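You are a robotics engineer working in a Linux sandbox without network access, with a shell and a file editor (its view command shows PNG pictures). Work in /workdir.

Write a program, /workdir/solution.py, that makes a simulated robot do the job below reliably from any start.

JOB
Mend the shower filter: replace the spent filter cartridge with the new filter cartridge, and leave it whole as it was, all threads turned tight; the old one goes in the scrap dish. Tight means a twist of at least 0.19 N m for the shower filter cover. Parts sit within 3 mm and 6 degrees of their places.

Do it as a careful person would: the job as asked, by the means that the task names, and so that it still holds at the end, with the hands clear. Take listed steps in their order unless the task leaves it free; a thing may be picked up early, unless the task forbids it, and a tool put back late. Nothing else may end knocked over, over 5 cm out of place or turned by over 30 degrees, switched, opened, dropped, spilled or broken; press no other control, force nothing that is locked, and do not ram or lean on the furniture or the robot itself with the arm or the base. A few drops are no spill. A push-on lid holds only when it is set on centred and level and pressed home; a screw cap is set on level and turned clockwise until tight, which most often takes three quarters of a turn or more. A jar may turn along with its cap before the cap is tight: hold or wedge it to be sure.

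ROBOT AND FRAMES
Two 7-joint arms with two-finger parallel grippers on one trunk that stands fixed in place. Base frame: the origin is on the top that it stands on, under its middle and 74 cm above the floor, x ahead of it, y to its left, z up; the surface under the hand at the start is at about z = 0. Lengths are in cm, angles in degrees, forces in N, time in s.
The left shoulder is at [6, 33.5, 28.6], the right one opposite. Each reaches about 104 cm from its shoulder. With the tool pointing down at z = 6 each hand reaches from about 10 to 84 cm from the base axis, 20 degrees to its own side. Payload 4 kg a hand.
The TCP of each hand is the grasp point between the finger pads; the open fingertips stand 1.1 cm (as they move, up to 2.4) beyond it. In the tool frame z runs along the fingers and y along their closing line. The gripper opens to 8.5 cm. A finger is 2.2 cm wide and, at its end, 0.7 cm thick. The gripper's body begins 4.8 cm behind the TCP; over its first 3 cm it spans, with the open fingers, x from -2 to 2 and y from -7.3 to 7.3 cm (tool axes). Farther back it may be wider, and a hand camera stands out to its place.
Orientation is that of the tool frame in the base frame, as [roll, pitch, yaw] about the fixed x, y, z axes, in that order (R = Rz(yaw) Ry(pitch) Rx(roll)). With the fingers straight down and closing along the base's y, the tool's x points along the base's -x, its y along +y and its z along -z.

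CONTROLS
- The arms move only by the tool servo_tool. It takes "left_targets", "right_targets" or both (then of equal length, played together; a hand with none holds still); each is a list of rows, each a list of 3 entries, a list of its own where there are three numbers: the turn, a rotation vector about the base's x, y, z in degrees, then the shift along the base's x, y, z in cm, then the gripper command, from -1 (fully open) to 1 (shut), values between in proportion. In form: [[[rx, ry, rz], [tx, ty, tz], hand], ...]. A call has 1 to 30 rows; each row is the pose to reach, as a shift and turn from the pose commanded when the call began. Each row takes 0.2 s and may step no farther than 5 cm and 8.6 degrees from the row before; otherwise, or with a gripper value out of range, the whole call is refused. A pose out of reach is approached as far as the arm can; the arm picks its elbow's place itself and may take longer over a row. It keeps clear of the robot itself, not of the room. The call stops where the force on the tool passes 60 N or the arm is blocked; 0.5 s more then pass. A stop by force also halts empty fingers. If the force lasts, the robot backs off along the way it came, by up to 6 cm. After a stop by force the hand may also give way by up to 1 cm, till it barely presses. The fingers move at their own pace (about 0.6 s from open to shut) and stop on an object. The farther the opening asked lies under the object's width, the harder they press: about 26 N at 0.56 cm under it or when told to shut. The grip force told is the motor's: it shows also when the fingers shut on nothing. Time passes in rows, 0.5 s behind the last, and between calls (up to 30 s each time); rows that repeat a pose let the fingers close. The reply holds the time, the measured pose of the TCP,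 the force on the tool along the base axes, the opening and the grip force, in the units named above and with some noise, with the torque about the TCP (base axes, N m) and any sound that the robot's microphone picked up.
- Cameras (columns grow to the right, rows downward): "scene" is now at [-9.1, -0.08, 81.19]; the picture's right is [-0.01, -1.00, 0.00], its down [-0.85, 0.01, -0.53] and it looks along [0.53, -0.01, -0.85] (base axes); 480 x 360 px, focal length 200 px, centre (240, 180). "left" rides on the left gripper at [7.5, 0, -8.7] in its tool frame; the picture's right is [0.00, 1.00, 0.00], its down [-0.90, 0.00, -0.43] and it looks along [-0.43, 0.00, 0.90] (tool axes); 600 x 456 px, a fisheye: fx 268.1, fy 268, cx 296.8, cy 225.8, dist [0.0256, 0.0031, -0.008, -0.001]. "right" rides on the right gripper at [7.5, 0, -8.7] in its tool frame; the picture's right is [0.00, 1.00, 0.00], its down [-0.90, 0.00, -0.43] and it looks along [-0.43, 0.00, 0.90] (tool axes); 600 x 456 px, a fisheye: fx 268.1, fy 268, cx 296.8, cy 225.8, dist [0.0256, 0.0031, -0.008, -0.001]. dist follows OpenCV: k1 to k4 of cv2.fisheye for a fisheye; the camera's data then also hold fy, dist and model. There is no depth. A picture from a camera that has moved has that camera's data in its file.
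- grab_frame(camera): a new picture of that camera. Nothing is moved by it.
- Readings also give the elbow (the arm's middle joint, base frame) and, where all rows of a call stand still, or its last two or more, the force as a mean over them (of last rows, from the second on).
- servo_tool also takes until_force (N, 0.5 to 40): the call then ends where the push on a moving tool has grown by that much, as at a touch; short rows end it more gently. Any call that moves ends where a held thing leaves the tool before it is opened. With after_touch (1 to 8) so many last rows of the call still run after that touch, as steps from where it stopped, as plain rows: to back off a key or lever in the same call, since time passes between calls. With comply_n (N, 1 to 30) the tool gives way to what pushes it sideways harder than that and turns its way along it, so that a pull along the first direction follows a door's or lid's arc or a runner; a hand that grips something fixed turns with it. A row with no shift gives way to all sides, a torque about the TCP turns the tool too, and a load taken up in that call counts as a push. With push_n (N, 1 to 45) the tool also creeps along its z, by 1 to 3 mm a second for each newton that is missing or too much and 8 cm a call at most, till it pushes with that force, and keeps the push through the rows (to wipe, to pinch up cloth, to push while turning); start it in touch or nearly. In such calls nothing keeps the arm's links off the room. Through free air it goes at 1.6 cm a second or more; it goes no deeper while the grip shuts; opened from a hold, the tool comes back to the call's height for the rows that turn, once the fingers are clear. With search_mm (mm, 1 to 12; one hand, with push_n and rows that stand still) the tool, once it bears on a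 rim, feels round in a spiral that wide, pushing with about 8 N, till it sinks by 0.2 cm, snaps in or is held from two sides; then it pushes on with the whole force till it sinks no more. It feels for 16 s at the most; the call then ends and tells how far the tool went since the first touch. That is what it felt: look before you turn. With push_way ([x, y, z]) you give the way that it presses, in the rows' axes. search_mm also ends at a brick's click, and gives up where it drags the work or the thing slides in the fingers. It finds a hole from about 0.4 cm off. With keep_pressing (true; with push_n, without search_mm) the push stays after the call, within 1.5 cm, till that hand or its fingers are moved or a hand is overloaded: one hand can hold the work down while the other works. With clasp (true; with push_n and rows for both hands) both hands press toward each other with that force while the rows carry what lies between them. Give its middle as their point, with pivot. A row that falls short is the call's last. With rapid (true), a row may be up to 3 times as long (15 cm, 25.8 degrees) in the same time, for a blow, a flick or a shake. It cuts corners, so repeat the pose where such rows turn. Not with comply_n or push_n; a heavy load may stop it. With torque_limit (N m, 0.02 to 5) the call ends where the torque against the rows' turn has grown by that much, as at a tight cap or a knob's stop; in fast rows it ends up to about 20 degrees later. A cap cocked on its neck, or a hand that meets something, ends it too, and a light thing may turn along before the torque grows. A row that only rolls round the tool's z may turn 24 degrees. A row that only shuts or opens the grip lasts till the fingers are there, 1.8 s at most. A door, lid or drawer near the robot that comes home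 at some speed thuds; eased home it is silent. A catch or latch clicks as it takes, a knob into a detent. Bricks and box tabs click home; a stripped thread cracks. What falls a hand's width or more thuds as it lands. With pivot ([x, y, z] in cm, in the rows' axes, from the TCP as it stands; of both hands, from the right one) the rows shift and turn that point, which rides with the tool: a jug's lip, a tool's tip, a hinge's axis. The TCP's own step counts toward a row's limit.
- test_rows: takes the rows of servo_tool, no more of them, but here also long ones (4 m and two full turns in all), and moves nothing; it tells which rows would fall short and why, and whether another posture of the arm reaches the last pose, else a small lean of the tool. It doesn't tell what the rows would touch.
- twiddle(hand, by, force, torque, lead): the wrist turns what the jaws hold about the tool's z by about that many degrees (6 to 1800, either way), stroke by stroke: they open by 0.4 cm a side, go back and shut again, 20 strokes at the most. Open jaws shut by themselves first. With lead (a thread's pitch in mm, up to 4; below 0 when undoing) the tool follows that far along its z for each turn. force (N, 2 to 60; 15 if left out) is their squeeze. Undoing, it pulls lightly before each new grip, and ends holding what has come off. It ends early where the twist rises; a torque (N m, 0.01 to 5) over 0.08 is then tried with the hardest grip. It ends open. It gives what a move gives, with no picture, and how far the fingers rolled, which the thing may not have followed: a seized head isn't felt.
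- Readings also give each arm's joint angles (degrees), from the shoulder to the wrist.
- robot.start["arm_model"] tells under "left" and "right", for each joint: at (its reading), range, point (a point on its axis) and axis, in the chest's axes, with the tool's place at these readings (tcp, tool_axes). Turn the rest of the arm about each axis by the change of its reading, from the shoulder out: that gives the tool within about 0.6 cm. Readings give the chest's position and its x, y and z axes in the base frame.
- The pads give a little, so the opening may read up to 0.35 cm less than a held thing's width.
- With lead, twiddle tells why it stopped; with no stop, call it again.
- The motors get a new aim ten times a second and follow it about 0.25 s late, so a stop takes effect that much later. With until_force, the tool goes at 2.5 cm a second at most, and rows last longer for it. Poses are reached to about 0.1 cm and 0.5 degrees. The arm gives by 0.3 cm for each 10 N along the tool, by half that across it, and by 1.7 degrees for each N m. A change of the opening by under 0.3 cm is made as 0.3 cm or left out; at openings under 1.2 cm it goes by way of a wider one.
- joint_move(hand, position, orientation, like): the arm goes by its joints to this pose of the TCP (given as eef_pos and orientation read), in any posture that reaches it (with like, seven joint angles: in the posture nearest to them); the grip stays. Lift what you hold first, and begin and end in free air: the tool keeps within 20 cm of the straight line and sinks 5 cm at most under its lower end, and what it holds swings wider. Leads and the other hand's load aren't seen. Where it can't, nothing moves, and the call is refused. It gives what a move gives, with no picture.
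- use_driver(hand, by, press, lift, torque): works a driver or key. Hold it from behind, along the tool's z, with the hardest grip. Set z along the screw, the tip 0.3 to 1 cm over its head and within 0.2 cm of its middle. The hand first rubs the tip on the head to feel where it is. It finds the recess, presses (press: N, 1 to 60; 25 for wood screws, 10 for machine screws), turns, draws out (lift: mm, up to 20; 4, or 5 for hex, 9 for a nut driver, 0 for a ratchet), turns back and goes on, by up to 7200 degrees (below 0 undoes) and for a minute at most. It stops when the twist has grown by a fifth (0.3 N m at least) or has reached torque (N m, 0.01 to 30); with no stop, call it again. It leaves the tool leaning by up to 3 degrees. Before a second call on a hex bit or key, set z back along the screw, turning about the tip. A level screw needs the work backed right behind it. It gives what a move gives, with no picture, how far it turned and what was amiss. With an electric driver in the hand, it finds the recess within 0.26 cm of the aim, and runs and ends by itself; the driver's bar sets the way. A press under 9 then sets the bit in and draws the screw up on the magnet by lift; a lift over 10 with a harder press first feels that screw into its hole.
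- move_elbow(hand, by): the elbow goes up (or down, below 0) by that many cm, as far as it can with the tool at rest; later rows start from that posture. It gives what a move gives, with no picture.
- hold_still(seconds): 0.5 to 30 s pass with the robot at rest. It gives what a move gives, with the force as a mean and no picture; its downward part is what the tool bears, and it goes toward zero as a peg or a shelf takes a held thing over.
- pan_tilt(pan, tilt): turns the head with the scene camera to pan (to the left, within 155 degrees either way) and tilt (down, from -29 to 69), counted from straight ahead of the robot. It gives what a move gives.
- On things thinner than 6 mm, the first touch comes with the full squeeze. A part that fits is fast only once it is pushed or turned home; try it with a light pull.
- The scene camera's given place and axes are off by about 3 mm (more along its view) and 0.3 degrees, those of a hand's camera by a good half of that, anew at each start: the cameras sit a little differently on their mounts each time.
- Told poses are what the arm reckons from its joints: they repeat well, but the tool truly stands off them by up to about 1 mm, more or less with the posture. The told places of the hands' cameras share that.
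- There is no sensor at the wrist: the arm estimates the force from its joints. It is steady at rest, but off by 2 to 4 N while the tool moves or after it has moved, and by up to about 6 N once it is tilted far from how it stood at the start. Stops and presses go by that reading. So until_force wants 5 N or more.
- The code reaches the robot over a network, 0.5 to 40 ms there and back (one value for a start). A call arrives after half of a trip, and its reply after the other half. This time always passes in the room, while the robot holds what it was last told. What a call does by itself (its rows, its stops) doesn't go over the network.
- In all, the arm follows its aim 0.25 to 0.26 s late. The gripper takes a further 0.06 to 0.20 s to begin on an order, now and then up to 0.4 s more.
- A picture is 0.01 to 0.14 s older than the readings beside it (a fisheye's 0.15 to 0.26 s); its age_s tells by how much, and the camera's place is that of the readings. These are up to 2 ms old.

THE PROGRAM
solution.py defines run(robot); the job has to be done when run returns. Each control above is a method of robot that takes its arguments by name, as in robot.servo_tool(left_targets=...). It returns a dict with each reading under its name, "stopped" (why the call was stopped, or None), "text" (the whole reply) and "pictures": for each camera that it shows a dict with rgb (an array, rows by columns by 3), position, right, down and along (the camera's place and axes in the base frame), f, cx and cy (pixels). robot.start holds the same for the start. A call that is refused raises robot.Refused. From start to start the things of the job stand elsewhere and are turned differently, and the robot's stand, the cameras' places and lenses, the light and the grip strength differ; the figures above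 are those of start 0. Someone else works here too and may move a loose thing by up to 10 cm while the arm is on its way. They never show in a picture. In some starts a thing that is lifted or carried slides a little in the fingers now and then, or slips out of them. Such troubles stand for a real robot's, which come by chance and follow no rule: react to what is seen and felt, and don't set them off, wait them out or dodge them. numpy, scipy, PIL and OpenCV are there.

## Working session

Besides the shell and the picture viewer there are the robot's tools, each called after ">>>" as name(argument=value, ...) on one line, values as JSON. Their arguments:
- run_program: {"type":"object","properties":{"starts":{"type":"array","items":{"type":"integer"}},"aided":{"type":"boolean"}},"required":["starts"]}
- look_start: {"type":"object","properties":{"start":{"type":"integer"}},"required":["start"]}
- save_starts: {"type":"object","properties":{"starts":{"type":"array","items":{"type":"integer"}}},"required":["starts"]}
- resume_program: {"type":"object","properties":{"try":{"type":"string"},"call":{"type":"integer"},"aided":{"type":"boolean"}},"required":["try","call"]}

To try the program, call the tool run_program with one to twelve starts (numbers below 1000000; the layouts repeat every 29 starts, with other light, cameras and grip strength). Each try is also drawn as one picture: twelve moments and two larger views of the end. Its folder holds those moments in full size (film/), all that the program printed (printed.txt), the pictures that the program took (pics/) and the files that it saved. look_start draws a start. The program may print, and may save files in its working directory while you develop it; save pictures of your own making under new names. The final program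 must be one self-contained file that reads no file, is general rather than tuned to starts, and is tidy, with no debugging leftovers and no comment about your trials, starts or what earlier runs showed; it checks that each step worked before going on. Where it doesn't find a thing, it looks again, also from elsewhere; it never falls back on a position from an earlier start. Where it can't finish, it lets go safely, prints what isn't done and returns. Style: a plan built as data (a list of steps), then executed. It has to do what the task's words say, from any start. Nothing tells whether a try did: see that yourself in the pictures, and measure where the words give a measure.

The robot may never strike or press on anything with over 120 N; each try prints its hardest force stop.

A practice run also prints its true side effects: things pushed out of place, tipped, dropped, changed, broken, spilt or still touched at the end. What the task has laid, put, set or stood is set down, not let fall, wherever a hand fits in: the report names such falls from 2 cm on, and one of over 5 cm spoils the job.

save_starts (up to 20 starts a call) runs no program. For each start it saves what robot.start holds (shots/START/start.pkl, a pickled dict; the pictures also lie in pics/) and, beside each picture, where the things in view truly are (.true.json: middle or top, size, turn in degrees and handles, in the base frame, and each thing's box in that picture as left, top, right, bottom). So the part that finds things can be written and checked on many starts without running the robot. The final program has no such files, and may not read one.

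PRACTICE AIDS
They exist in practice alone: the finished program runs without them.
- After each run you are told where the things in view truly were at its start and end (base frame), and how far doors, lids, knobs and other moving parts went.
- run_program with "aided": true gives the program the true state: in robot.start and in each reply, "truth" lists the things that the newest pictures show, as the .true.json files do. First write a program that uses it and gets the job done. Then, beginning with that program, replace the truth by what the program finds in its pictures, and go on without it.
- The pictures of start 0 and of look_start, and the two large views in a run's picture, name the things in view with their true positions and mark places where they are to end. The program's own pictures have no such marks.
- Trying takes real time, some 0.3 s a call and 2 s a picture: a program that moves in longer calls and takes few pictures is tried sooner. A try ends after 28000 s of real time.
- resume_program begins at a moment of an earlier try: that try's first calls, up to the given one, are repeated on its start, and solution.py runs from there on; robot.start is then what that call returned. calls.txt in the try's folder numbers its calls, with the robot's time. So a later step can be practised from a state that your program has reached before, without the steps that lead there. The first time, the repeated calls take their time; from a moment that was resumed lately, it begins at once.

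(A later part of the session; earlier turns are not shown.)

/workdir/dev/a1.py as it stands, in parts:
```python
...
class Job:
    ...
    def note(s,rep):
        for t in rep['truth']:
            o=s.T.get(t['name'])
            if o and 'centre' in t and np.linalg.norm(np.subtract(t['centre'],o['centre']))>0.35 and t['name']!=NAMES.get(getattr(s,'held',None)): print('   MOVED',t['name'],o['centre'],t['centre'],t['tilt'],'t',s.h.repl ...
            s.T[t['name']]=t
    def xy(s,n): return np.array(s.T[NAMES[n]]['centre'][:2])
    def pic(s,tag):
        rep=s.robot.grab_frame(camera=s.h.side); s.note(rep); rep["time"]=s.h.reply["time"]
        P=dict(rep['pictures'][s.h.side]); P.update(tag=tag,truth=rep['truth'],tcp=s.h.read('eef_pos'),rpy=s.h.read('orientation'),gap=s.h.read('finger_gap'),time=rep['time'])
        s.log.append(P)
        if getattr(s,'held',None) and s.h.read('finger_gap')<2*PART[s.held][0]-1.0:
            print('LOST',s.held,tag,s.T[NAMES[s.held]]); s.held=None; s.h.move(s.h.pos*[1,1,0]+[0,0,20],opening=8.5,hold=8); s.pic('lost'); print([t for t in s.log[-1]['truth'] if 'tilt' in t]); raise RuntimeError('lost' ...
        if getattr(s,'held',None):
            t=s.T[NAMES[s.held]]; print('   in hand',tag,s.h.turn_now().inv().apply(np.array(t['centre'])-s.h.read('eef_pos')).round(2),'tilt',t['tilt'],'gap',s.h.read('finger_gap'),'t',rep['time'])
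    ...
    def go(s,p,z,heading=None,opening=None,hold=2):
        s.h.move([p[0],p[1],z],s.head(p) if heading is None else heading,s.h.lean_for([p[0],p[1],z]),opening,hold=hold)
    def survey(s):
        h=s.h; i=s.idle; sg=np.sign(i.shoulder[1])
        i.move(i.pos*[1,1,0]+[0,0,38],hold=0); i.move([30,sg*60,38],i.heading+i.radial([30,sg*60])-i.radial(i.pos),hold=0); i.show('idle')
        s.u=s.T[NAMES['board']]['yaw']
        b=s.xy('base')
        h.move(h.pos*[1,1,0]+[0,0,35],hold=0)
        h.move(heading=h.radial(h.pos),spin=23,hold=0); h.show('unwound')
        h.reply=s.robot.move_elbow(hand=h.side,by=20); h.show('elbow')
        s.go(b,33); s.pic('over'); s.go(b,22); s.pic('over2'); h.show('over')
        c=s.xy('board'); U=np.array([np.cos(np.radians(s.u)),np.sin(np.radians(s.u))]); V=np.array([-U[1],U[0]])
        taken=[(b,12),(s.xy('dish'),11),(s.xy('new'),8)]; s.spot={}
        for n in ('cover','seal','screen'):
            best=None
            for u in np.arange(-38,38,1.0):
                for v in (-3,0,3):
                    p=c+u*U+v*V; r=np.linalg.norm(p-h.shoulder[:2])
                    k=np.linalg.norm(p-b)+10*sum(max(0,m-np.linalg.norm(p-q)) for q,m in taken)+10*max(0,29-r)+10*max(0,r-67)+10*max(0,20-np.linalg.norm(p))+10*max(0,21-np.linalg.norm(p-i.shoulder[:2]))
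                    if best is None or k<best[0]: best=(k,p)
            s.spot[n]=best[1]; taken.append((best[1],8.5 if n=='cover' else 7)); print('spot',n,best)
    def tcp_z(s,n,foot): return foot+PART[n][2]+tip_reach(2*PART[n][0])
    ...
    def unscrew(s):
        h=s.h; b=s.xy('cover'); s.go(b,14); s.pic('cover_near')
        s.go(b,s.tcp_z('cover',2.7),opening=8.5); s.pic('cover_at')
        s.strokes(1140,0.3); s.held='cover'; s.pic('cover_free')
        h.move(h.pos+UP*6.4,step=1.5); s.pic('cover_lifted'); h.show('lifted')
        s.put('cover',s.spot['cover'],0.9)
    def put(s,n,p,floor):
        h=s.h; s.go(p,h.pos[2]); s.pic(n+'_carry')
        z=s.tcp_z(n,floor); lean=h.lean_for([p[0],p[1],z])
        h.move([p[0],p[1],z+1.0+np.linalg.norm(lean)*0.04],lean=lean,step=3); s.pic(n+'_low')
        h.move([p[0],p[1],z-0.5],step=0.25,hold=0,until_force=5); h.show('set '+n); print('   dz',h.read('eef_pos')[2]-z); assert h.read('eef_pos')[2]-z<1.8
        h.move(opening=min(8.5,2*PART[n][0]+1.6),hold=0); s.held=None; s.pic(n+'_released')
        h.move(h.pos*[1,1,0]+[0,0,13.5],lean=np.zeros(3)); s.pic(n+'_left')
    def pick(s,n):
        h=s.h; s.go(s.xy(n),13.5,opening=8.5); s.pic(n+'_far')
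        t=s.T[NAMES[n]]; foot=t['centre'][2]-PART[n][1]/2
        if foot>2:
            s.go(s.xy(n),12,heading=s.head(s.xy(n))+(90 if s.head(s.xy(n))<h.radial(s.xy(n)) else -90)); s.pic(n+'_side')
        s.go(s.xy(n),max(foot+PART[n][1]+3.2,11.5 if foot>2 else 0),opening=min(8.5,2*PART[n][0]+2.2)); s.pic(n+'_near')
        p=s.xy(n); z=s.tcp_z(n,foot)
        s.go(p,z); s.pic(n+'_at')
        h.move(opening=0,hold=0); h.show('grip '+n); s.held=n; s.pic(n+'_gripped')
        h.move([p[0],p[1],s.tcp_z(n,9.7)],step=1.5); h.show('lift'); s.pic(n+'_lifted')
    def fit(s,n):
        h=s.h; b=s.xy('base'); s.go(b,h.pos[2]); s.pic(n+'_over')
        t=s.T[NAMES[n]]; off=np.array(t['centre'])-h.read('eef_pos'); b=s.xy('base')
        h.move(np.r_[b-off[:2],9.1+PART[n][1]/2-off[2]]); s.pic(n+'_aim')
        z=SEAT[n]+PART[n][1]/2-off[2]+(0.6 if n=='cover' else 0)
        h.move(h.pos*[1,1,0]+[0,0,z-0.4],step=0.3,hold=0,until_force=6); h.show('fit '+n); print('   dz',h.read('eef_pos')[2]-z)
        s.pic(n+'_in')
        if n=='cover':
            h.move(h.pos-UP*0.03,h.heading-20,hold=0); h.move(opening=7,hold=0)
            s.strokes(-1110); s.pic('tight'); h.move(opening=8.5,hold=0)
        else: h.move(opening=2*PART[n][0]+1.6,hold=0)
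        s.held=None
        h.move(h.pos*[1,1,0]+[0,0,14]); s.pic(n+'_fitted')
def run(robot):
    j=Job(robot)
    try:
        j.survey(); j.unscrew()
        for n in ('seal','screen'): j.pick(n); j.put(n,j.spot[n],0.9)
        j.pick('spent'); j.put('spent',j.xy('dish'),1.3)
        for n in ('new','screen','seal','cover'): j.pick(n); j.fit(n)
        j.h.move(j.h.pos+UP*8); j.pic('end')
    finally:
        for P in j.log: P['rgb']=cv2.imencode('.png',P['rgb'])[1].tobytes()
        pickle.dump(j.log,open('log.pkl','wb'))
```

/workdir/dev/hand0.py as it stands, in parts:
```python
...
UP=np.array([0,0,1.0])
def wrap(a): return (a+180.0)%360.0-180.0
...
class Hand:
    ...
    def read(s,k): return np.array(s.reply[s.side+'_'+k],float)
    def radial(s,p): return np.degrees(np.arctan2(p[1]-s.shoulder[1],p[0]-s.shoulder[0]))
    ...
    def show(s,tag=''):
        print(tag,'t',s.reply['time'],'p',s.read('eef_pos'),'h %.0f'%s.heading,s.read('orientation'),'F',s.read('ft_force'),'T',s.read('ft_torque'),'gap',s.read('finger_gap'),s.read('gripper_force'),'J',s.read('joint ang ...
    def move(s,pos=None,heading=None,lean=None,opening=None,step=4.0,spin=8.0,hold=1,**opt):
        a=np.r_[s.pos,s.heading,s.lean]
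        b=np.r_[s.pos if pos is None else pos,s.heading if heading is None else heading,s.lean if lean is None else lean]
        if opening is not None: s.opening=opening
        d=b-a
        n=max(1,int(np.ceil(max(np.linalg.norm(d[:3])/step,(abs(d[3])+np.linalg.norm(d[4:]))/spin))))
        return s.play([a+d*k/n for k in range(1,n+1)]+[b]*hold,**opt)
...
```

View /workdir/v/a.png

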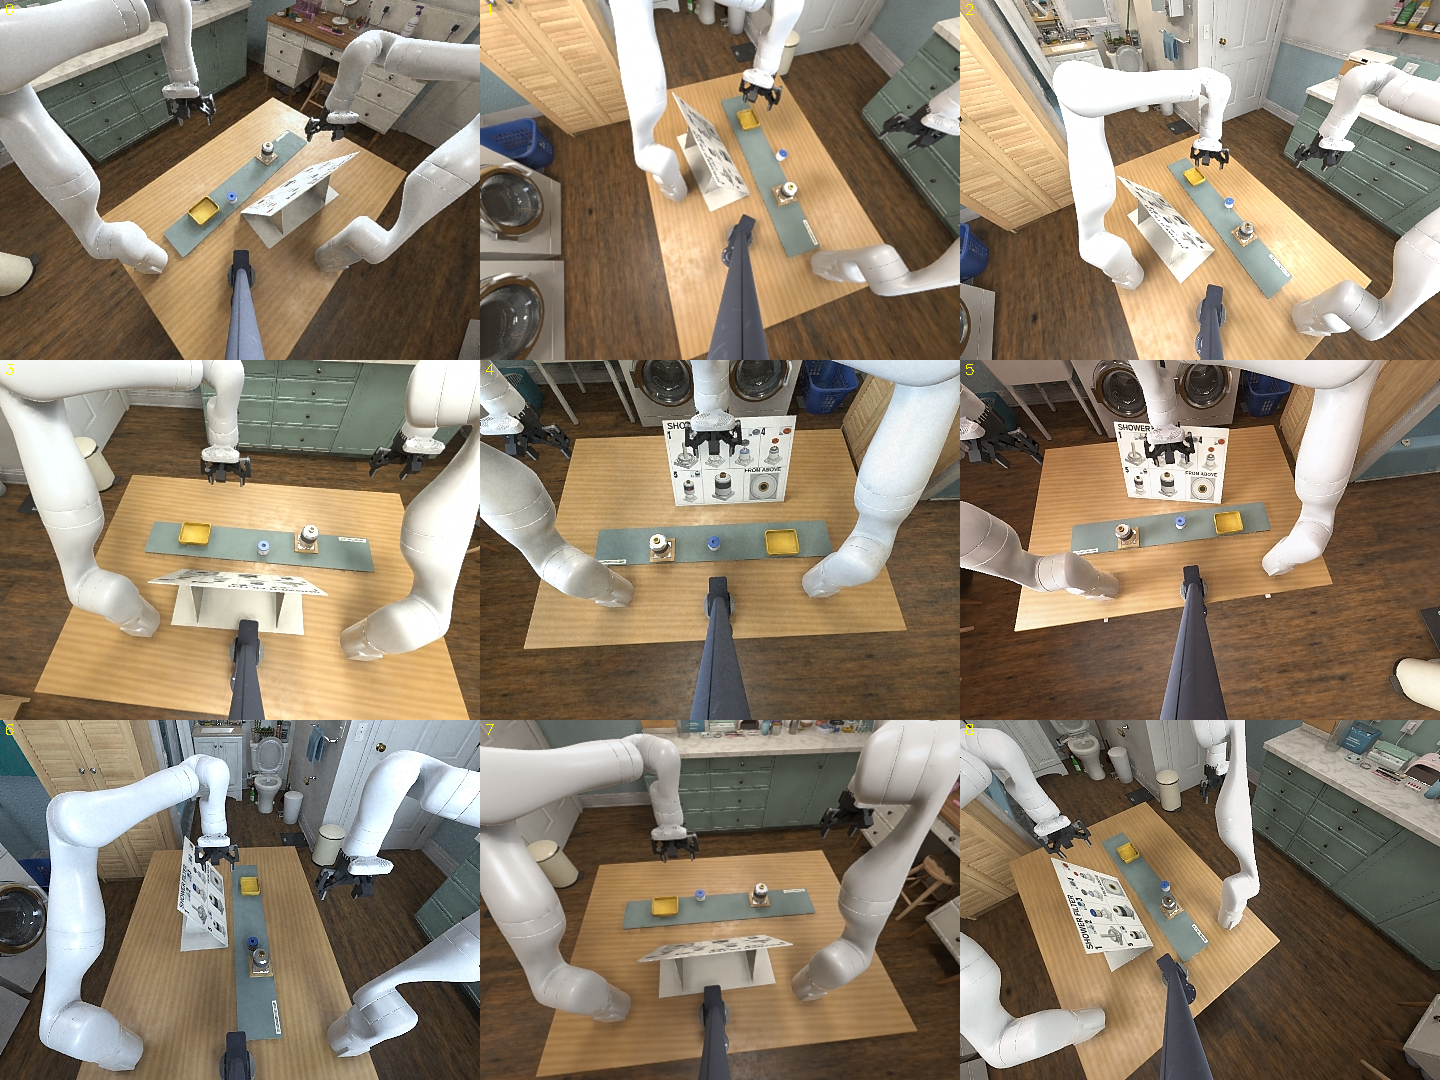

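```bash
cd /workdir; python3 - <<'EOF'
s=open('dev/a1.py').read()
s=s.replace('''def run(robot):
    j=Job(robot)
    try:
        j.survey(); j.unscrew()
        for n in ('seal','screen'): j.pick(n); j.put(n,j.spot[n],0.9)
''','''def run(robot):
    j=Job(robot)
    try:
        j.survey(); j.unscrew(); j.hold()
        j.pick('seal',j.hh); j.unhold(); j.put('seal',j.spot['seal'],0.9)
        for n in ('screen',): j.pick(n); j.put(n,j.spot[n],0.9)
''')
s=s.replace('''    def pick(s,n):
        h=s.h; s.go''','''    def choose(s):
        b=s.xy('base'); i=s.idle; best=[]
        for d in np.arange(0,360,5.0):
            a=np.array([np.cos(np.radians(d)),np.sin(np.radians(d)),0])
            w=np.r_[b,5.3]+32.4*(a*np.cos(np.radians(25))+UP*np.sin(np.radians(25)))
            r=np.linalg.norm(w-i.shoulder); rel=wrap(d-s.u)
            k=3*max(0,33-r)+3*max(0,r-63)+(max(0,145-rel) if rel>0 else 0)
            k+=max(0,24-np.linalg.norm(w[:2]))*3+max(0,30-np.linalg.norm(w-s.h.shoulder))*3
            k+=0.02*abs(wrap(d+180-i.radial(w)))
            q=s.xy('new')-b
            if q@a[:2]>0: k+=3*max(0,10-abs(q[0]*a[1]-q[1]*a[0]))
            best.append((k,d))
        best.sort(); print('holder',best[:4]); s.a=best[0][1]
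    def hold(s):
        h=s.h; i=s.idle; b=s.xy('base')
        s.go(b,24); s.pic('open_far')
        a=np.array([np.cos(np.radians(s.a)),np.sin(np.radians(s.a)),0]); e=25
        s.back=back=a*np.cos(np.radians(e))+UP*np.sin(np.radians(e)); lean=np.cross(UP,a)*(90-e)
        s.c=c=np.r_[b,5.3]+1.4*back
        s.parked=(i.pos.copy(),i.heading)
        r=i.radial(c+31*back); hd=r+wrap(s.a+180-r)
        r=h.radial(b); s.hh=r+wrap(s.a+180-r); print('headings',hd,i.radial(c+31*back),s.hh,r)
        print(i.move(c+12*back+UP*24,hd,lean,opening=7)); i.show('pre')
        i.reply=s.robot.move_elbow(hand=i.side,by=20); i.show('elbow')
        print(i.move(c+8*back,hold=2)); i.show('pre2'); s.pic('holder_pre',i)
        print(i.move(c,step=1.5,hold=2)); i.show('at')
        i.move(opening=0,hold=0); i.move(c-UP*0.15); i.show('press'); s.pic('holder_grip',i)
    def unhold(s):
        i=s.idle; s.pic('holder_after',i)
        i.move(s.c,opening=7,hold=0); i.move(s.c+8*s.back); s.pic('holder_back',i); i.move(s.c+12*s.back+UP*24,hold=0)
        i.move(*s.parked,np.zeros(3)); i.show('parked')
    def pick(s,n,hd=None):
        h=s.h
        if hd is not None:
            s.go(s.xy(n),13.5,hd,opening=5.2); s.pic(n+'_near'); p=s.xy(n)
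            s.go(p,10.1,hd); s.pic(n+'_at'); h.move(opening=0,hold=0); h.show('grip '+n); s.held=n; s.pic(n+'_gripped')
            for k in range(6): h.move(h.pos+UP*0.3,hold=2); print('   pull',h.read('ft_force'),h.read('eef_pos'),s.idle.read('ft_force'))
            h.move([p[0],p[1],s.tcp_z(n,9.7)],step=1.5); h.show('lift'); s.pic(n+'_lifted'); return
        s.go''')
s=s.replace('''    def pic(s,tag):
        rep=s.robot.grab_frame(camera=s.h.side); s.note(rep); rep["time"]=s.h.reply["time"]
        P=dict(rep['pictures'][s.h.side]); P.update(tag=tag,truth=rep['truth'],tcp=s.h.read('eef_pos'),rpy=s.h.read('orientation'),gap=s.h.read('finger_gap'),time=rep['time'])''','''    def pic(s,tag,h=None):
        h=h or s.h
        rep=s.robot.grab_frame(camera=h.side); s.note(rep); rep["time"]=h.reply["time"]
        P=dict(rep['pictures'][h.side]); P.update(side=h.side,tag=tag,truth=rep['truth'],tcp=h.read('eef_pos'),rpy=h.read('orientation'),gap=h.read('finger_gap'),time=rep['time'])''')
s=s.replace('''        taken=[(b,12),(s.xy('dish'),11),(s.xy('new'),8)]; s.spot={}''','''        taken=[(b,12),(s.xy('dish'),11),(s.xy('new'),8)]; s.spot={}; s.choose(); A=np.array([np.cos(np.radians(s.a)),np.sin(np.radians(s.a))])''')
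s=s.replace('''                    if best is None or k<best[0]''','''                    q=p-b
                    if n=='cover' and q@A>0: k+=10*max(0,11-abs(q[0]*A[1]-q[1]*A[0]))
                    if best is None or k<best[0]''')
s=s.replace('''        s.pic(n+'_in')
''','''        s.pic(n+'_in')
        if n=='seal':
            for k in range(6):
                h.move(h.pos-UP*0.2,hold=2); print('   press',h.read('ft_force'),h.read('eef_pos')[2]-z); s.pic('seal_press')
                if h.read('ft_force')[2]>25: break
''')
open('dev/a3.py','w').write(s)
EOF
cat dev/hand0.py dev/a3.py > solution.py; python3 -c "import ast;ast.parse(open('solution.py').read())"
```

```text
(no output)
```

>>> run_program(starts=[0,3,5,10,22], aided=true)

```text
start 0: the program crashed; ended at 295 s after 226 calls; force stops 0; side effects: sf base tipped; sf base was pushed out of place; picture: runs/015_start0/film.png
truly, at the start (base frame, cm): new filter cartridge middle [31.3, 3.8, 2.9], turned -104.0 degrees; shower filter cover middle [55.8, -13.5, 6.8], turned 135.0 degrees; scrap top [25.7, 15.8, 1.3], turned 135.0 degrees; shower filter leaflet middle [29.7, -22.7, 13.3], turned 125.0 degrees; shower filter base middle [55.8, -13.5, 4.8], turned 135.0 degrees; shower filter work board middle [41.4, -2.5, 0.9], turned 135.0 degrees; scrap dish middle [25.7, 15.8, 2.2], turned 135.0 degrees
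truly, at the end (base frame, cm): new filter cartridge middle [13.9, 31.2, 3.1], turned -133.0 degrees; steel sediment screen middle [22.8, 30.6, 0.5], turned -8.0 degrees; filter seal middle [16.2, 20.3, 1.4], turned -54.0 degrees; shower filter cover middle [22.8, 8.4, 3.8], turned -140.0 degrees; spent filter cartridge middle [16.3, 26.3, 3.5], turned 100.0 degrees; scrap top [18.1, 20.1, 5.5], turned -61.0 degrees; scrap dish middle [18.0, 20.5, 4.7], turned -61.0 degrees; shower filter base middle [16.3, 26.4, 3.5], turned 102.0 degrees; shower filter work board middle [41.4, -2.5, 0.9], turned 135.0 degrees
9    0.1  -61.6] F [ 3.  -1.4  0. ] T [0.04 0.2  0.07] gap 0.0 18.9 J [ 104.   56.   58.   72.  -47.   76. -109.]  
   MOVED scrap dish [17.8, 20.6, 5.4] [18.0, 20.5, 4.7] 153 t 292.3
LOST cover tight {'name': 'shower filter cover', 'centre': [22.8, 8.4, 3.8], 'size': [5.8, 5.8, 8.2], 'yaw': -140.0, 'tilt': 90, 'foot_top_z': [-0.3, 7.9]}
[{'name': 'new filter cartridge', 'centre': [13.9, 31.2, 3.1], 'size': [4.2, 4.2, 4.0], 'yaw': -133.0, 'tilt': 86, 'foot_top_z': [0.1, 6.2]}, {'name': 'steel sediment screen', 'centre': [22.8, 30.6, 0.5], 'size': [3.8, 3.8, 0.9], 'yaw': -8.0, 'tilt': 180, 'foot_top_z': [0.0, 0.9]}, {'name': 'filter seal', 'centre': [16.2, 20.3, 1.4], 'size': [3.0, 3.0, 0.9], 'yaw': -54.0, 'tilt': 0, 'foot_top_z': [0.9, 1.8]}, {'name': 'shower filter cover', 'centre': [22.8, 8.4, 3.8], 'size': [5.8, 5.8, 8.2], 'yaw': -140.0, 'tilt': 90, 'foot_top_z': [-0.3, 7.9]}, {'name': 'spent filter cartridge', 'centre': [16.3, 26.3, 3.5], 'size': [4.2, 4.2, 4.0], 'yaw': 100.0, 'tilt': 99, 'foot_top_z': [1.1, 5.9]}, {'name': 'scrap dish', 'centre': [18.0, 20.5, 4.7], 'size': [11.0, 9.0, 2.5], 'yaw': -61.0, 'tilt': 153, 'foot_top_z': [0.9, 8.6]}, {'name': 'shower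 filter base', 'centre': [16.3, 26.4, 3.5], 'size': [6.0, 6.0, 7.8], 'yaw': 102.0, 'tilt': 99, 'foot_top_z': [-0.1, 7.1]}, {'name': 'shower filter work board', 'centre': [41.4, -2.5, 0.9], 'size': [84.0, 14.0, 1.8], 'yaw': 135.0, 'tilt': 0, 'foot_top_z': [0.0, 1.8]}]
Traceback (most recent call last):
  File "solution.py", line 202, in run
    for n in ('new','screen','seal','cover'): j.pick(n); j.fit(n)
                                                         ~~~~~^^^
  File "solution.py", line 191, in fit
    s.strokes(-1110); s.pic('tight'); h.move(opening=8.5,hold=0)
                      ~~~~~^^^^^^^^^
  File "solution.py", line 81, in pic
    print('LOST',s.held,tag,s.T[NAMES[s.held]]); s.held=None; s.h.move(s.h.pos*[1,1,0]+[0,0,20],opening=8.5,hold=8); s.pic('lost'); print([t for t in s.log[-1]['truth'] if 'tilt' in t]); raise RuntimeError('lost')
                                                                                                                                                                                           ^^^^^^^^^^^^^^^^^^^^^^^^^^
RuntimeError: lost

start 3: the program crashed; ended at 296 s after 228 calls; force stops 0; side effects: sf base tipped; sf base was pushed out of place; picture: runs/015_start3/film.png
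truly, at the start (base frame, cm): new filter cartridge middle [47.2, -1.2, 2.9], turned 36.0 degrees; shower filter cover middle [32.5, -9.8, 6.8], turned 45.0 degrees; scrap top [61.7, 20.3, 1.3], turned 45.0 degrees; shower filter work board middle [43.5, 4.6, 0.9], turned 45.0 degrees; shower filter leaflet middle [27.3, 24.9, 13.3], turned 55.0 degrees; scrap dish middle [61.7, 20.3, 2.2], turned 45.0 degrees; shower filter base middle [32.5, -9.8, 4.8], turned 45.0 degrees
truly, at the end (base frame, cm): new filter cartridge middle [73.8, 31.0, 3.6], turned 163.0 degrees; steel sediment screen middle [73.3, 26.3, 1.4], turned -129.0 degrees; filter seal middle [66.1, 20.7, 2.8], turned -9.0 degrees; shower filter cover middle [65.1, 46.3, 2.9], turned -133.0 degrees; spent filter cartridge middle [74.3, 25.5, 3.8], turned 14.0 degrees; scrap top [61.8, 20.4, 1.3], turned 45.0 degrees; shower filter base middle [74.3, 25.6, 3.8], turned 14.0 degrees; scrap dish middle [61.8, 20.4, 2.2], turned 45.0 degrees; shower filter work board middle [43.5, 4.6, 0.9], turned 45.0 degrees
.6] [73.8, 31.0, 3.6] 100 t 293.0
   MOVED spent filter cartridge [73.2, 26.5, 4.2] [74.3, 25.5, 3.8] 88 t 293.0
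   MOVED shower filter base [73.2, 26.6, 4.2] [74.3, 25.6, 3.8] 88 t 293.0
LOST cover tight {'name': 'shower filter cover', 'centre': [65.1, 46.3, 2.9], 'size': [5.8, 5.8, 8.2], 'yaw': -133.0, 'tilt': 90, 'foot_top_z': [-0.7, 6.5]}
[{'name': 'new filter cartridge', 'centre': [73.8, 31.0, 3.6], 'size': [4.2, 4.2, 4.0], 'yaw': 163.0, 'tilt': 100, 'foot_top_z': [0.4, 6.7]}, {'name': 'steel sediment screen', 'centre': [73.3, 26.3, 1.4], 'size': [3.8, 3.8, 0.9], 'yaw': -129.0, 'tilt': 179, 'foot_top_z': [0.9, 1.9]}, {'name': 'filter seal', 'centre': [66.1, 20.7, 2.8], 'size': [3.0, 3.0, 0.9], 'yaw': -9.0, 'tilt': 90, 'foot_top_z': [0.8, 4.8]}, {'name': 'shower filter cover', 'centre': [65.1, 46.3, 2.9], 'size': [5.8, 5.8, 8.2], 'yaw': -133.0, 'tilt': 90, 'foot_top_z': [-0.7, 6.5]}, {'name': 'spent filter cartridge', 'centre': [74.3, 25.5, 3.8], 'size': [4.2, 4.2, 4.0], 'yaw': 14.0, 'tilt': 88, 'foot_top_z': [1.1, 6.5]}, {'name': 'shower filter base', 'centre': [74.3, 25.6, 3.8], 'size': [6.0, 6.0, 7.8], 'yaw': 14.0, 'tilt': 88, 'foot_top_z': [0.0, 7.7]}, {'name': 'scrap dish', 'centre': [61.8, 20.4, 2.2], 'size': [11.0, 9.0, 2.5], 'yaw': 45.0, 'tilt': 0, 'foot_top_z': [0.9, 3.4]}, {'name': 'shower filter work board', 'centre': [43.5, 4.6, 0.9], 'size': [84.0, 14.0, 1.8], 'yaw': 45.0, 'tilt': 0, 'foot_top_z': [0.0, 1.8]}]
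Traceback (most recent call last):
  File "solution.py", line 202, in run
    for n in ('new','screen','seal','cover'): j.pick(n); j.fit(n)
                                                         ~~~~~^^^
  File "solution.py", line 191, in fit
    s.strokes(-1110); s.pic('tight'); h.move(opening=8.5,hold=0)
                      ~~~~~^^^^^^^^^
  File "solution.py", line 81, in pic
    print('LOST',s.held,tag,s.T[NAMES[s.held]]); s.held=None; s.h.move(s.h.pos*[1,1,0]+[0,0,20],opening=8.5,hold=8); s.pic('lost'); print([t for t in s.log[-1]['truth'] if 'tilt' in t]); raise RuntimeError('lost')
                                                                                                                                                                                           ^^^^^^^^^^^^^^^^^^^^^^^^^^
RuntimeError: lost

start 5: the program crashed; ended at 294 s after 226 calls; force stops 0; side effects: sf base tipped; sf base was pushed out of place; picture: runs/015_start5/film.png
truly, at the start (base frame, cm): new filter cartridge middle [35.2, -3.1, 2.9], turned 161.0 degrees; shower filter cover middle [39.9, -19.0, 6.8], turned 90.0 degrees; scrap top [39.3, 23.0, 1.3], turned 90.0 degrees; scrap dish middle [39.3, 23.0, 2.2], turned 90.0 degrees; shower filter work board middle [37.5, -1.0, 0.9], turned 90.0 degrees; shower filter leaflet middle [16.0, 3.9, 13.3], turned 91.0 degrees; shower filter base middle [39.9, -19.0, 4.8], turned 90.0 degrees
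truly, at the end (base frame, cm): new filter cartridge middle [38.0, 36.5, 2.9], turned -173.0 degrees; steel sediment screen middle [38.8, 21.1, 1.8], turned -105.0 degrees; filter seal middle [32.8, 33.9, 1.4], turned -148.0 degrees; shower filter cover middle [60.8, 41.9, 2.9], turned 112.0 degrees; spent filter cartridge middle [38.2, 31.7, 4.7], turned -43.0 degrees; scrap top [39.1, 24.3, 1.3], turned 87.0 degrees; shower filter base middle [38.2, 31.8, 4.7], turned -42.0 degrees; scrap dish middle [39.1, 24.3, 2.2], turned 87.0 degrees; shower filter leaflet middle [16.0, 3.9, 13.3], turned 91.0 degrees; shower filter work board middle [37.5, -1.0, 0.9], turned 90.0 degrees
, 6.9] [32.8, 33.9, 1.4] 180 t 291.6
LOST cover tight {'name': 'shower filter cover', 'centre': [60.8, 41.9, 2.9], 'size': [5.8, 5.8, 8.2], 'yaw': 112.0, 'tilt': 90, 'foot_top_z': [-0.7, 6.5]}
[{'name': 'new filter cartridge', 'centre': [38.0, 36.5, 2.9], 'size': [4.2, 4.2, 4.0], 'yaw': -173.0, 'tilt': 90, 'foot_top_z': [0.0, 5.9]}, {'name': 'steel sediment screen', 'centre': [38.8, 21.1, 1.8], 'size': [3.8, 3.8, 0.9], 'yaw': -105.0, 'tilt': 180, 'foot_top_z': [1.3, 2.2]}, {'name': 'filter seal', 'centre': [32.8, 33.9, 1.4], 'size': [3.0, 3.0, 0.9], 'yaw': -148.0, 'tilt': 180, 'foot_top_z': [0.9, 1.8]}, {'name': 'shower filter cover', 'centre': [60.8, 41.9, 2.9], 'size': [5.8, 5.8, 8.2], 'yaw': 112.0, 'tilt': 90, 'foot_top_z': [-0.7, 6.5]}, {'name': 'spent filter cartridge', 'centre': [38.2, 31.7, 4.7], 'size': [4.2, 4.2, 4.0], 'yaw': -43.0, 'tilt': 121, 'foot_top_z': [1.2, 8.2]}, {'name': 'shower filter base', 'centre': [38.2, 31.8, 4.7], 'size': [6.0, 6.0, 7.8], 'yaw': -42.0, 'tilt': 121, 'foot_top_z': [-0.9, 10.2]}, {'name': 'scrap dish', 'centre': [39.1, 24.3, 2.2], 'size': [11.0, 9.0, 2.5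], 'yaw': 87.0, 'tilt': 0, 'foot_top_z': [0.9, 3.4]}, {'name': 'shower filter leaflet', 'centre': [16.0, 3.9, 13.3], 'size': [42.0, 19.3, 26.5], 'yaw': 91.0, 'tilt': 0, 'foot_top_z': [0.0, 26.5]}, {'name': 'shower filter work board', 'centre': [37.5, -1.0, 0.9], 'size': [84.0, 14.0, 1.8], 'yaw': 90.0, 'tilt': 0, 'foot_top_z': [0.0, 1.8]}]
Traceback (most recent call last):
  File "solution.py", line 202, in run
    for n in ('new','screen','seal','cover'): j.pick(n); j.fit(n)
                                                         ~~~~~^^^
  File "solution.py", line 191, in fit
    s.strokes(-1110); s.pic('tight'); h.move(opening=8.5,hold=0)
                      ~~~~~^^^^^^^^^
  File "solution.py", line 81, in pic
    print('LOST',s.held,tag,s.T[NAMES[s.held]]); s.held=None; s.h.move(s.h.pos*[1,1,0]+[0,0,20],opening=8.5,hold=8); s.pic('lost'); print([t for t in s.log[-1]['truth'] if 'tilt' in t]); raise RuntimeError('lost')
                                                                                                                                                                                           ^^^^^^^^^^^^^^^^^^^^^^^^^^
RuntimeError: lost

start 10: the program crashed; ended at 152 s after 98 calls; force stops 1, the hardest at 60 N; side effects: sf screen is still touched; sf cover is still touched; picture: runs/015_start10/film.png
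truly, at the start (base frame, cm): new filter cartridge middle [28.1, 1.9, 2.9], turned 37.0 degrees; shower filter cover middle [25.1, 24.0, 6.8], turned -90.0 degrees; scrap top [25.7, -18.0, 1.3], turned -90.0 degrees; shower filter leaflet middle [50.5, 1.5, 13.3], turned -103.0 degrees; shower filter work board middle [27.5, 6.0, 0.9], turned -90.0 degrees; scrap dish middle [25.7, -18.0, 2.2], turned -90.0 degrees; shower filter base middle [25.1, 24.0, 4.8], turned -90.0 degrees
truly, at the end (base frame, cm): new filter cartridge middle [28.1, 1.9, 2.9], turned 37.0 degrees; steel sediment screen middle [30.9, 13.4, 3.5], turned -89.0 degrees; filter seal middle [24.5, -5.9, 1.4], turned 106.0 degrees; shower filter cover middle [23.9, 11.9, 5.0], turned -153.0 degrees; spent filter cartridge middle [25.0, 24.0, 4.7], turned -90.0 degrees; scrap top [25.7, -18.0, 1.3], turned -90.0 degrees; shower filter work board middle [27.5, 6.0, 0.9], turned -90.0 degrees; shower filter base middle [25.1, 24.0, 4.8], turned -90.0 degrees; shower filter leaflet middle [50.5, 1.5, 13.3], turned -103.0 degrees; scrap dish middle [25.7, -18.0, 2.2], turned -90.0 degrees
er [0.08 0.06 1.99] tilt 0 gap 2.93 t 92.0
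   in hand holder_back [0.08 0.06 1.99] tilt 0 gap 2.93 t 110.6
parked t 123.3 p [30.05 60.06 37.97] h 211 [ 180.    -0.1 -148.5] F [-1.7 -0.4 -0.5] T [ 0.12 -0.3   0.08] gap 7.03 0.1 J [ -31.    6.   20.   87.   -2.   88. -160.]  
   in hand seal_carry [0.05 0.03 2.  ] tilt 0 gap 2.93 t 129.2
   in hand seal_low [ 0.09 -0.09  1.96] tilt 0 gap 2.93 t 130.5
set seal t 132.2 p [24.5  -5.93  3.37] h 90 [179.9   0.4  89.6] F [ 0.7 -0.4  1.5] T [0.04 0.02 0.2 ] gap 2.93 29.1 J [ 37.  36. -26. 128.  39.  24.  -5.] stopped in row 6 (right hand): the force on the tool changed by as much as was asked; the  
   dz -0.03274645215703398
   MOVED filter seal [24.4, -5.9, 2.4] [24.5, -5.9, 1.4] 0 t 133.3
grip screen t 146.4 p [25.06 23.98  9.13] h 90 [-179.8   -0.2   90.1] F [-0.3 -2.2  0.6] T [ 0.38 -0.04  0.07] gap 3.8 29.2 J [ 56.  55. -32.  68.  29.  65.   1.]  
   in hand screen_gripped [ 0.01 -0.05  1.93] tilt 0 gap 3.8 t 146.4
lift t 147.5 p [25.05 23.97 12.11] h 90 [-179.8   -0.2   90. ] F [-1.6 -1.2 -0.4] T [ 0.3  -0.34  0.16] gap 3.8 28.8 J [ 56.  53. -34.  66.  29.  69.   1.]  
   in hand screen_lifted [ 0.02 -0.04  2.01] tilt 0 gap 3.8 t 147.5
   in hand screen_carry [-0.01 -0.02  2.02] tilt 0 gap 3.8 t 149.2
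   MOVED shower filter cover [24.5, 12.0, 5.0] [23.9, 11.9, 5.0] 0 t 150.8
   in hand screen_low [-0.05 -0.05  1.99] tilt 1 gap 3.8 t 150.8
set screen t 151.8 p [31.01 13.35  5.49] h 90 [-179.    -0.8   90.2] F [-0.7 -1.1  0.5] T [ 0.05 -0.2   0.03] gap 3.8 28.6 J [ 42.  50. -33.  88.  31.  51.   5.] stopped in row 3 (right hand): the force on the tool changed by as much as was asked; the  ['stops so far: 1, the hardest at 60 N']
   dz 2.1666050055056028
Traceback (most recent call last):
  File "solution.py", line 200, in run
    for n in ('screen',): j.pick(n); j.put(n,j.spot[n],0.9)
                                     ~~~~~^^^^^^^^^^^^^^^^^
  File "solution.py", line 128, in put
    h.move([p[0],p[1],z-0.5],step=0.25,hold=0,until_force=5); h.show('set '+n); print('   dz',h.read('eef_pos')[2]-z); assert h.read('eef_pos')[2]-z<1.8
                                                                                                                              ^^^^^^^^^^^^^^^^^^^^^^^^^^
AssertionError

start 22: the program crashed; ended at 166 s after 119 calls; force stops 0; side effects: sf base was pushed out of place; sf spent is still touched; picture: runs/015_start22/film.png
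truly, at the start (base frame, cm): new filter cartridge middle [36.9, -18.9, 2.9], turned 124.0 degrees; shower filter cover middle [26.0, -14.9, 6.8], turned 0.0 degrees; scrap top [68.0, -14.3, 1.3], turned 0.0 degrees; shower filter leaflet middle [37.7, 9.0, 13.3], turned -4.0 degrees; shower filter work board middle [44.0, -12.5, 0.9], turned 0.0 degrees; scrap dish middle [68.0, -14.3, 2.2], turned 0.0 degrees; shower filter base middle [26.0, -14.9, 4.8], turned 0.0 degrees
truly, at the end (base frame, cm): new filter cartridge middle [36.9, -18.9, 2.9], turned 124.0 degrees; steel sediment screen middle [15.0, -12.5, 1.4], turned 1.0 degrees; filter seal middle [45.0, -15.5, 1.4], turned -109.0 degrees; shower filter cover middle [37.2, -9.5, 5.0], turned -11.0 degrees; spent filter cartridge middle [68.4, -14.6, 5.6], turned -3.0 degrees; scrap top [68.0, -14.3, 1.3], turned 0.0 degrees; shower filter base middle [68.4, -14.6, 5.7], turned -4.0 degrees; scrap dish middle [68.0, -14.3, 2.2], turned 0.0 degrees; shower filter work board middle [44.0, -12.5, 0.9], turned 0.0 degrees; shower filter leaflet middle [37.7, 9.0, 13.3], turned -4.0 degrees
-1.2 -1.4] T [ 0.11 -0.06  0.01] gap 3.8 28.9 J [ 97.  48.  54.  88. -41.  65. -34.]  
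   in hand screen_lifted [-0.01  0.01  1.95] tilt 0 gap 3.8 t 139.8
   in hand screen_carry [0.02 0.02 1.99] tilt 0 gap 3.8 t 141.3
   in hand screen_low [-0.02  0.04  2.02] tilt 0 gap 3.8 t 142.7
set screen t 144.4 p [ 15.02 -12.5    3.33] h -0 [179.9   0.   -0.1] F [-1.  -1.4 -0.1] T [ 0.21 -0.2  -0.02] gap 3.8 28.6 J [105.  48.  42. 104. -44.  46. -40.] stopped in row 6 (left hand): the force on the tool changed by as much as was asked; the c 
   dz 0.0066050055056026125
   MOVED steel sediment screen [15.0, -12.5, 2.3] [15.0, -12.5, 1.4] 0 t 145.3
grip spent t 158.0 p [ 25.95 -14.89   6.35] h -0 [180.    0.1   0.2] F [-0.1 -1.5 -0.9] T [ 0.28  0.01 -0.06] gap 4.16 28.7 J [ 92.  50.  44.  91. -40.  56. -36.]  
   in hand spent_gripped [0.05 0.01 1.65] tilt 0 gap 4.16 t 158.0
lift t 159.7 p [ 25.98 -14.84  13.3 ] h -0 [180.    0.1   0.1] F [-1.5 -2.3 -3.7] T [ 0.39 -0.17 -0.06] gap 4.16 28.5 J [ 94.  44.  48.  87. -35.  64. -39.]  
   MOVED shower filter base [26.0, -14.9, 4.8] [26.0, -14.9, 11.7] 0 t 159.7
   in hand spent_lifted [0.02 0.06 1.7 ] tilt 0 gap 4.16 t 159.7
   MOVED shower filter base [26.0, -14.9, 11.7] [68.4, -14.6, 11.8] 18 t 162.9
   in hand spent_carry [0.   0.01 1.67] tilt 18 gap 4.16 t 162.9
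   MOVED shower filter base [68.4, -14.6, 11.8] [68.5, -14.6, 5.9] 11 t 164.2
   in hand spent_low [-0.07 -0.03  1.59] tilt 11 gap 4.16 t 164.2
set spent t 165.5 p [ 68.16 -14.37   7.16] h -0 [170.8 -12.2   0.8] F [ 0.5  0.  -2. ] T [ 0.   -0.08 -0.04] gap 4.16 29.4 J [ 47.  71.  42.  34. -43.  67. -24.] stopped in row 3 (left hand): the force on the tool changed by as much as was asked; the c 
   dz 2.237583819952281
Traceback (most recent call last):
  File "solution.py", line 201, in run
    j.pick('spent'); j.put('spent',j.xy('dish'),1.3)
                     ~~~~~^^^^^^^^^^^^^^^^^^^^^^^^^^
  File "solution.py", line 128, in put
    h.move([p[0],p[1],z-0.5],step=0.25,hold=0,until_force=5); h.show('set '+n); print('   dz',h.read('eef_pos')[2]-z); assert h.read('eef_pos')[2]-z<1.8
                                                                                                                              ^^^^^^^^^^^^^^^^^^^^^^^^^^
AssertionError
```

```bash
cd /workdir; cut -c1-210 runs/015_start0/printed.txt | head -90
```

```text
arm right [np.float64(1.0797147030581735), np.float64(20.96999294313173)]
idle t 4.3 p [29.96 60.07 38.02] h -106 [ 180.     0.  -106.3] F [-0.7 -2.3  0.6] T [ 0.42  0.1  -0.02] gap 8.51 0.1 J [-51.   7.  -3.  86.   0.  87. 155.]  
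unwound t 8.6 p [ 44.61 -31.07  35.01] h 3 [-180.     0.     2.9] F [ 1.2 -1.8 -1.8] T [ 0.17 -0.12  0.1 ] gap 8.51 0.1 J [12. 10. 12. 88. -2. 83.  2.]  
elbow t 9.5 p [ 44.62 -31.08  35.  ] h 3 [179.9   0.    3.2] F [ 1.2 -2.  -1.6] T [ 0.2  -0.13  0.13] gap 8.51 0.0 J [12. 10. 11. 87. -2. 83.  3.]  
over t 13.4 p [ 55.78 -13.53  21.98] h -45 [180.    0.  -44.9] F [ 0.9 -2.2  0.1] T [0.29 0.01 0.07] gap 8.51 0.1 J [ 29.  35.  14.  75.  -8.  71. -60.]  
holder [(np.float64(0.40277385547973155), np.float64(125.0)), (np.float64(0.5684617456924491), np.float64(120.0)), (np.float64(0.7275446598986036), np.float64(115.0)), (np.float64(0.8791553993826301), np.float6
spot cover (np.float64(12.054222792677095), array([ 64.73452378, -21.59188309]))
spot seal (np.float64(12.199748075035824), array([45.64264069, -6.74264069]))
spot screen (np.float64(18.969872064620542), array([42.81421356,  0.32842712]))
stroke t 23.8 p [ 55.9  -13.58   7.54] h 164 [-179.9    0.1  164.1] F [ 1.1 -3.1  0.3] T [-0.05 -0.11  0.07] gap 5.73 25.7 J [ -9.  61. -62.  84.  56.  69. 103.]  
stroke t 35.6 p [ 55.83 -13.56   7.65] h 164 [-180.    -0.2  164.1] F [ 2.5 -0.7 -1.9] T [-0.24  0.32  0.04] gap 5.8 25.8 J [ -7.  58. -56.  84.  51.  66. 106.]  
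stroke t 47.4 p [ 55.9  -13.54   7.85] h 164 [-179.9   -0.1  164. ] F [ 2.  -3.1  0.8] T [ 0.36 -0.06  0.13] gap 5.75 25.7 J [-10.  64. -67.  84.  60.  73. 101.]  
stroke t 60.8 p [ 55.82 -13.56   8.23] h 164 [-179.9    0.   164.3] F [ 1.9 -1.1 -1.3] T [0.06 0.33 0.16] gap 5.73 26.1 J [ -8.  58. -58.  84.  52.  67. 106.]  
   in hand cover_free [0.04 0.05 0.53] tilt 0 gap 5.73 t 60.8
   in hand cover_lifted [-0.    0.06  0.57] tilt 0 gap 5.73 t 62.5
lifted t 62.5 p [ 55.78 -13.46  14.67] h 164 [-179.9    0.   164.2] F [ 2.2 -2.6 -1.4] T [ 0.32  0.26 -0.02] gap 5.73 25.6 J [ -8.  53. -61.  80.  47.  74. 109.]  
   in hand cover_carry [-0.09 -0.03  0.56] tilt 0 gap 5.73 t 69.0
   in hand cover_low [-0.12 -0.06  0.51] tilt 0 gap 5.73 t 70.4
set cover t 72.3 p [ 64.71 -21.63   5.59] h -45 [-179.9    0.1  -45.2] F [ 1.9 -0.1  0.2] T [-0.16  0.39  0.21] gap 5.73 25.4 J [  5.  54. -11.  70.  11.  57. -63.] stopped in row 6 (right hand): the force on t
   dz 0.05237502210266598
   MOVED shower filter cover [64.7, -21.5, 6.0] [64.7, -21.5, 5.0] 0 t 73.2
headings -54.99999999999993 -34.86130722601335 -54.999999999999986 21.584619940739646
True
pre t 80.9 p [48.75 -3.58 34.96] h -55 [-179.8  -65.2  -55.1] F [-2.  -3.4  3.2] T [0.74 0.3  0.28] gap 7.04 0.0 J [   0.   13.  -31.  124. -128.   24.  148.]  
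elbow t 81.8 p [48.78 -3.55 34.98] h -55 [-179.7  -65.2  -55.1] F [-1.9 -3.4  3.3] T [0.74 0.31 0.28] gap 7.04 0.1 J [   0.   13.  -31.  124. -128.   24.  148.]  
True
pre2 t 84.1 p [50.81 -6.48  9.27] h -55 [-179.8  -65.1  -55.2] F [-1.9 -3.4  3.7] T [0.73 0.23 0.49] gap 7.04 0.1 J [  45.   55.   20.  128. -152.   74.  165.]  
True
at t 86.3 p [ 55.01 -12.43   5.92] h -55 [-179.8  -65.1  -55.2] F [-1.9 -2.7  3.9] T [0.76 0.23 0.47] gap 7.04 0.1 J [  52.   62.   26.  115. -156.   67.  155.]  
press t 88.9 p [ 55.04 -12.41   5.92] h -55 [-179.9  -65.1  -55. ] F [-2.8 -1.8  7. ] T [0.82 0.23 0.5 ] gap 4.07 25.6 J [  52.   62.   26.  115. -156.   68.  155.]  
grip seal t 92.8 p [ 55.82 -13.5   10.1 ] h -55 [179.9   0.  -54.7] F [-1.   0.1 -0.8] T [-0.18 -0.03 -0.03] gap 2.92 26.0 J [ 16.  43. -10.  84.   8.  54. -82.]  
   in hand seal_gripped [-0.01  0.01  2.  ] tilt 0 gap 2.92 t 92.8
   pull [ 0.3  0.6 -7.9] [ 55.79 -13.52  10.14] [-2.8 -1.8  7. ]
   pull [ 0.5  0.1 -9.1] [ 55.76 -13.51  10.42] [-2.8 -1.8  7. ]
   pull [ 0.9  0.6 -7.6] [ 55.79 -13.51  10.8 ] [-2.8 -1.8  7. ]
   pull [ 1.7  0.1 -0.8] [ 55.79 -13.44  11.28] [-2.8 -1.8  7. ]
   pull [ 1.7  0.1 -1.8] [ 55.8  -13.46  11.6 ] [-2.8 -1.8  7. ]
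   pull [ 3.1 -0.2 -1.3] [ 55.79 -13.46  11.9 ] [-2.8 -1.8  7. ]
lift t 100.6 p [ 55.77 -13.47  12.19] h -55 [-180.     0.   -54.7] F [ 2.  -0.3 -1. ] T [ 0.    0.18 -0.12] gap 2.92 25.7 J [ 16.  41. -10.  83.   8.  57. -82.]  
   in hand seal_lifted [ 0.04 -0.01  1.99] tilt 0 gap 2.92 t 100.6
   in hand holder_after [ 0.04 -0.01  1.99] tilt 0 gap 2.92 t 88.9
   in hand holder_back [ 0.04 -0.01  1.99] tilt 0 gap 2.92 t 103.0
parked t 109.5 p [29.88 60.07 38.03] h -106 [ 179.8    0.  -106.3] F [-0.5 -1.2  0.3] T [ 0.35 -0.05  0.  ] gap 6.99 0.0 J [  2.   9.  61.  88.  -8.  88. 165.]  
   in hand seal_carry [ 0.04 -0.07  2.05] tilt 0 gap 2.92 t 111.2
   in hand seal_low [ 0.04 -0.04  2.  ] tilt 0 gap 2.92 t 112.6
set seal t 114.4 p [45.64 -6.68  3.37] h -45 [179.9   0.  -44.9] F [0.  0.1 2.1] T [-0.31 -0.08  0.33] gap 2.92 25.8 J [ 27.  44. -10. 100.  12.  38. -88.] stopped in row 6 (right hand): the force on the tool c
   dz -0.03274645215703398
   MOVED filter seal [45.7, -6.7, 2.3] [45.7, -6.7, 1.4] 0 t 115.5
grip screen t 128.3 p [ 55.8  -13.53   9.15] h -45 [-180.     0.1  -44.9] F [ 2.6 -1.1 -0.4] T [-0.09  0.18  0.1 ] gap 3.8 25.9 J [ 15.  44. -10.  85.   9.  53. -73.]  
   in hand screen_gripped [-0.02 -0.02  1.95] tilt 0 gap 3.8 t 128.3
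lift t 129.4 p [ 55.8  -13.53  12.16] h -45 [-180.     0.1  -44.9] F [ 0.6 -2.1 -3.2] T [ 0.27 -0.01 -0.1 ] gap 3.8 26.1 J [ 15.  41. -11.  83.   8.  57. -72.]  
   in hand screen_lifted [-0.02 -0.02  1.96] tilt 0 gap 3.8 t 129.4
   in hand screen_carry [-0.    0.01  2.03] tilt 0 gap 3.8 t 131.4
   in hand screen_low [ 0.05 -0.04  2.03] tilt 0 gap 3.8 t 132.8
set screen t 134.7 p [42.83  0.33  3.33] h -45 [-180.     0.1  -44.9] F [ 0.9 -1.2  0.3] T [0.08 0.1  0.24] gap 3.8 26.2 J [ 36.  45.  -9.  95.  10.  40. -95.] stopped in row 6 (right hand): the force on the to
   dz 0.0066050055056026125
   MOVED steel sediment screen [42.9, 0.3, 2.3] [42.9, 0.3, 1.4] 0 t 135.6
grip spent t 148.8 p [ 55.79 -13.53   6.35] h -45 [-179.9   -0.1  -44.9] F [ 0.7 -0.5 -0.6] T [-0.18  0.17  0.07] gap 4.16 26.4 J [ 16.  46.  -8.  86.   8.  49. -73.]  
   in hand spent_gripped [-0.02 -0.03  1.65] tilt 0 gap 4.16 t 148.8
lift t 150.5 p [ 55.8  -13.56  13.34] h -45 [180.   -0.1 -44.9] F [ 2.1 -0.1 -3.7] T [-0.01  0.25 -0.17] gap 4.16 25.5 J [ 16.  40.  -9.  82.   7.  58. -71.]  
   MOVED shower filter base [55.8, -13.5, 4.8] [55.8, -13.5, 11.8] 0 t 150.5
   in hand spent_lifted [-0.05 -0.04  1.64] tilt 0 gap 4.16 t 150.5
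   MOVED shower filter base [55.8, -13.5, 11.8] [25.6, 15.8, 11.8] 0 t 156.1
   in hand spent_carry [ 0.13 -0.01  1.65] tilt 0 gap 4.16 t 156.1
   MOVED shower filter base [25.6, 15.8, 11.8] [25.6, 16.0, 5.2] 0 t 157.5
   in hand spent_low [ 0.1  -0.03  1.54] tilt 0 gap 4.16 t 157.5
set spent t 158.6 p [25.68 15.9   6.65] h 135 [179.9  -0.2 135.2] F [ 0.   0.6 -0.1] T [-0.05 -0.09  0.04] gap 4.16 25.6 J [ 42.  55. -49.  87.  46.  60.  33.] stopped in row 3 (right hand): the force on the to
   dz 1.7275838199522813
grip new t 166.7 p [31.31  3.62  4.56] h 135 [-179.9    0.   135.1] F [ 0.7 -0.5  0.7] T [0.01 0.14 0.12] gap 4.16 25.6 J [ 25.  51. -49. 105.  50.  49.  36.]  
   in hand new_gripped [0.2  0.05 1.66] tilt 0 gap 4.16 t 166.7
lift t 168.7 p [31.35  3.68 13.35] h 135 [-179.9    0.1  135. ] F [ 2.3 -0.7 -3. ] T [ 0.03  0.16 -0.09] gap 4.16 26.1 J [ 21.  43. -56. 100.  41.  60.  43.]  
   in hand new_lifted [ 0.19 -0.02  1.65] tilt 0 gap 4.16 t 168.7
   in hand new_over [ 0.19 -0.02  1.6 ] tilt 0 gap 4.16 t 170.5
   in hand new_aim [0.24 0.   1.68] tilt 0 gap 4.16 t 171.4
fit new t 172.7 p [25.79 15.68 12.45] h 135 [-180.     0.   135.1] F [ 1.5 -1.8  1.1] T [0.11 0.   0.18] gap 4.16 25.7 J [ 40.  51. -52.  84.  42.  66.  36.] stopped in row 3 (right hand): the force on the tool
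   dz 6.149999999999998
   in hand new_in [ 0.22 -0.05  1.65] tilt 0 gap 4.16 t 172.7
grip screen t 184.6 p [42.85  0.26  3.37] h -45 [-180.     0.   -45.3] F [-0.6 -1.2  0.3] T [ 0.09 -0.38  0.26] gap 3.8 26.2 J [ 38.  45.  -7.  95.   8.  40. -94.]  
   in hand screen_gripped [-0.06  0.01  1.97] tilt 0 gap 3.8 t 184.6
lift t 186.6 p [42.9   0.3  12.12] h -45 [-180.     0.   -45.3] F [ 0.3 -2.7 -2.4] T [ 0.45 -0.15  0.1 ] gap 3.8 26.0 J [ 37.  37.  -8.  92.   6.  52. -92.]  
   in hand screen_lifted [-0.07 -0.07  2.02] tilt 0 gap 3.8 t 186.6
   MOVED new filter cartridge [25.6, 15.8, 10.8] [22.5, 18.3, 11.3] 2 t 192.2
   MOVED spent filter cartridge [25.6, 15.9, 5.1] [23.2, 17.5, 5.8] 16 t 192.2
   MOVED shower filter base [25.6, 15.9, 5.2] [23.2, 17.5, 5.9] 16 t 192.2
   in hand screen_over [ 0.04 -0.01  2.05] tilt 0 gap 3.8 t 192.2
   MOVED new filter cartridge [22.5, 18.3, 11.3] [20.3, 21.3, 10.5] 21 t 193.2
   MOVED spent filter cartridge [23.2, 17.5, 5.8] [22.2, 18.5, 6.1] 45 t 193.2
   MOVED shower filter base [23.2, 17.5, 5.9] [22.1, 18.6, 6.2] 45 t 193.2
   in hand screen_aim [ 0.05 -0.05  2.05] tilt 0 gap 3.8 t 193.2
fit screen t 194.6 p [23.2  17.54 11.15] h 135 [-179.9   -0.1  134.5] F [ 1.1 -1.5 -0.9] T [ 0.22 -0.01 -0.13] gap 3.8 26.4 J [ 44.  52. -51.  83.  43.  66.  32.] stopped in row 5 (right hand): the force on the
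```

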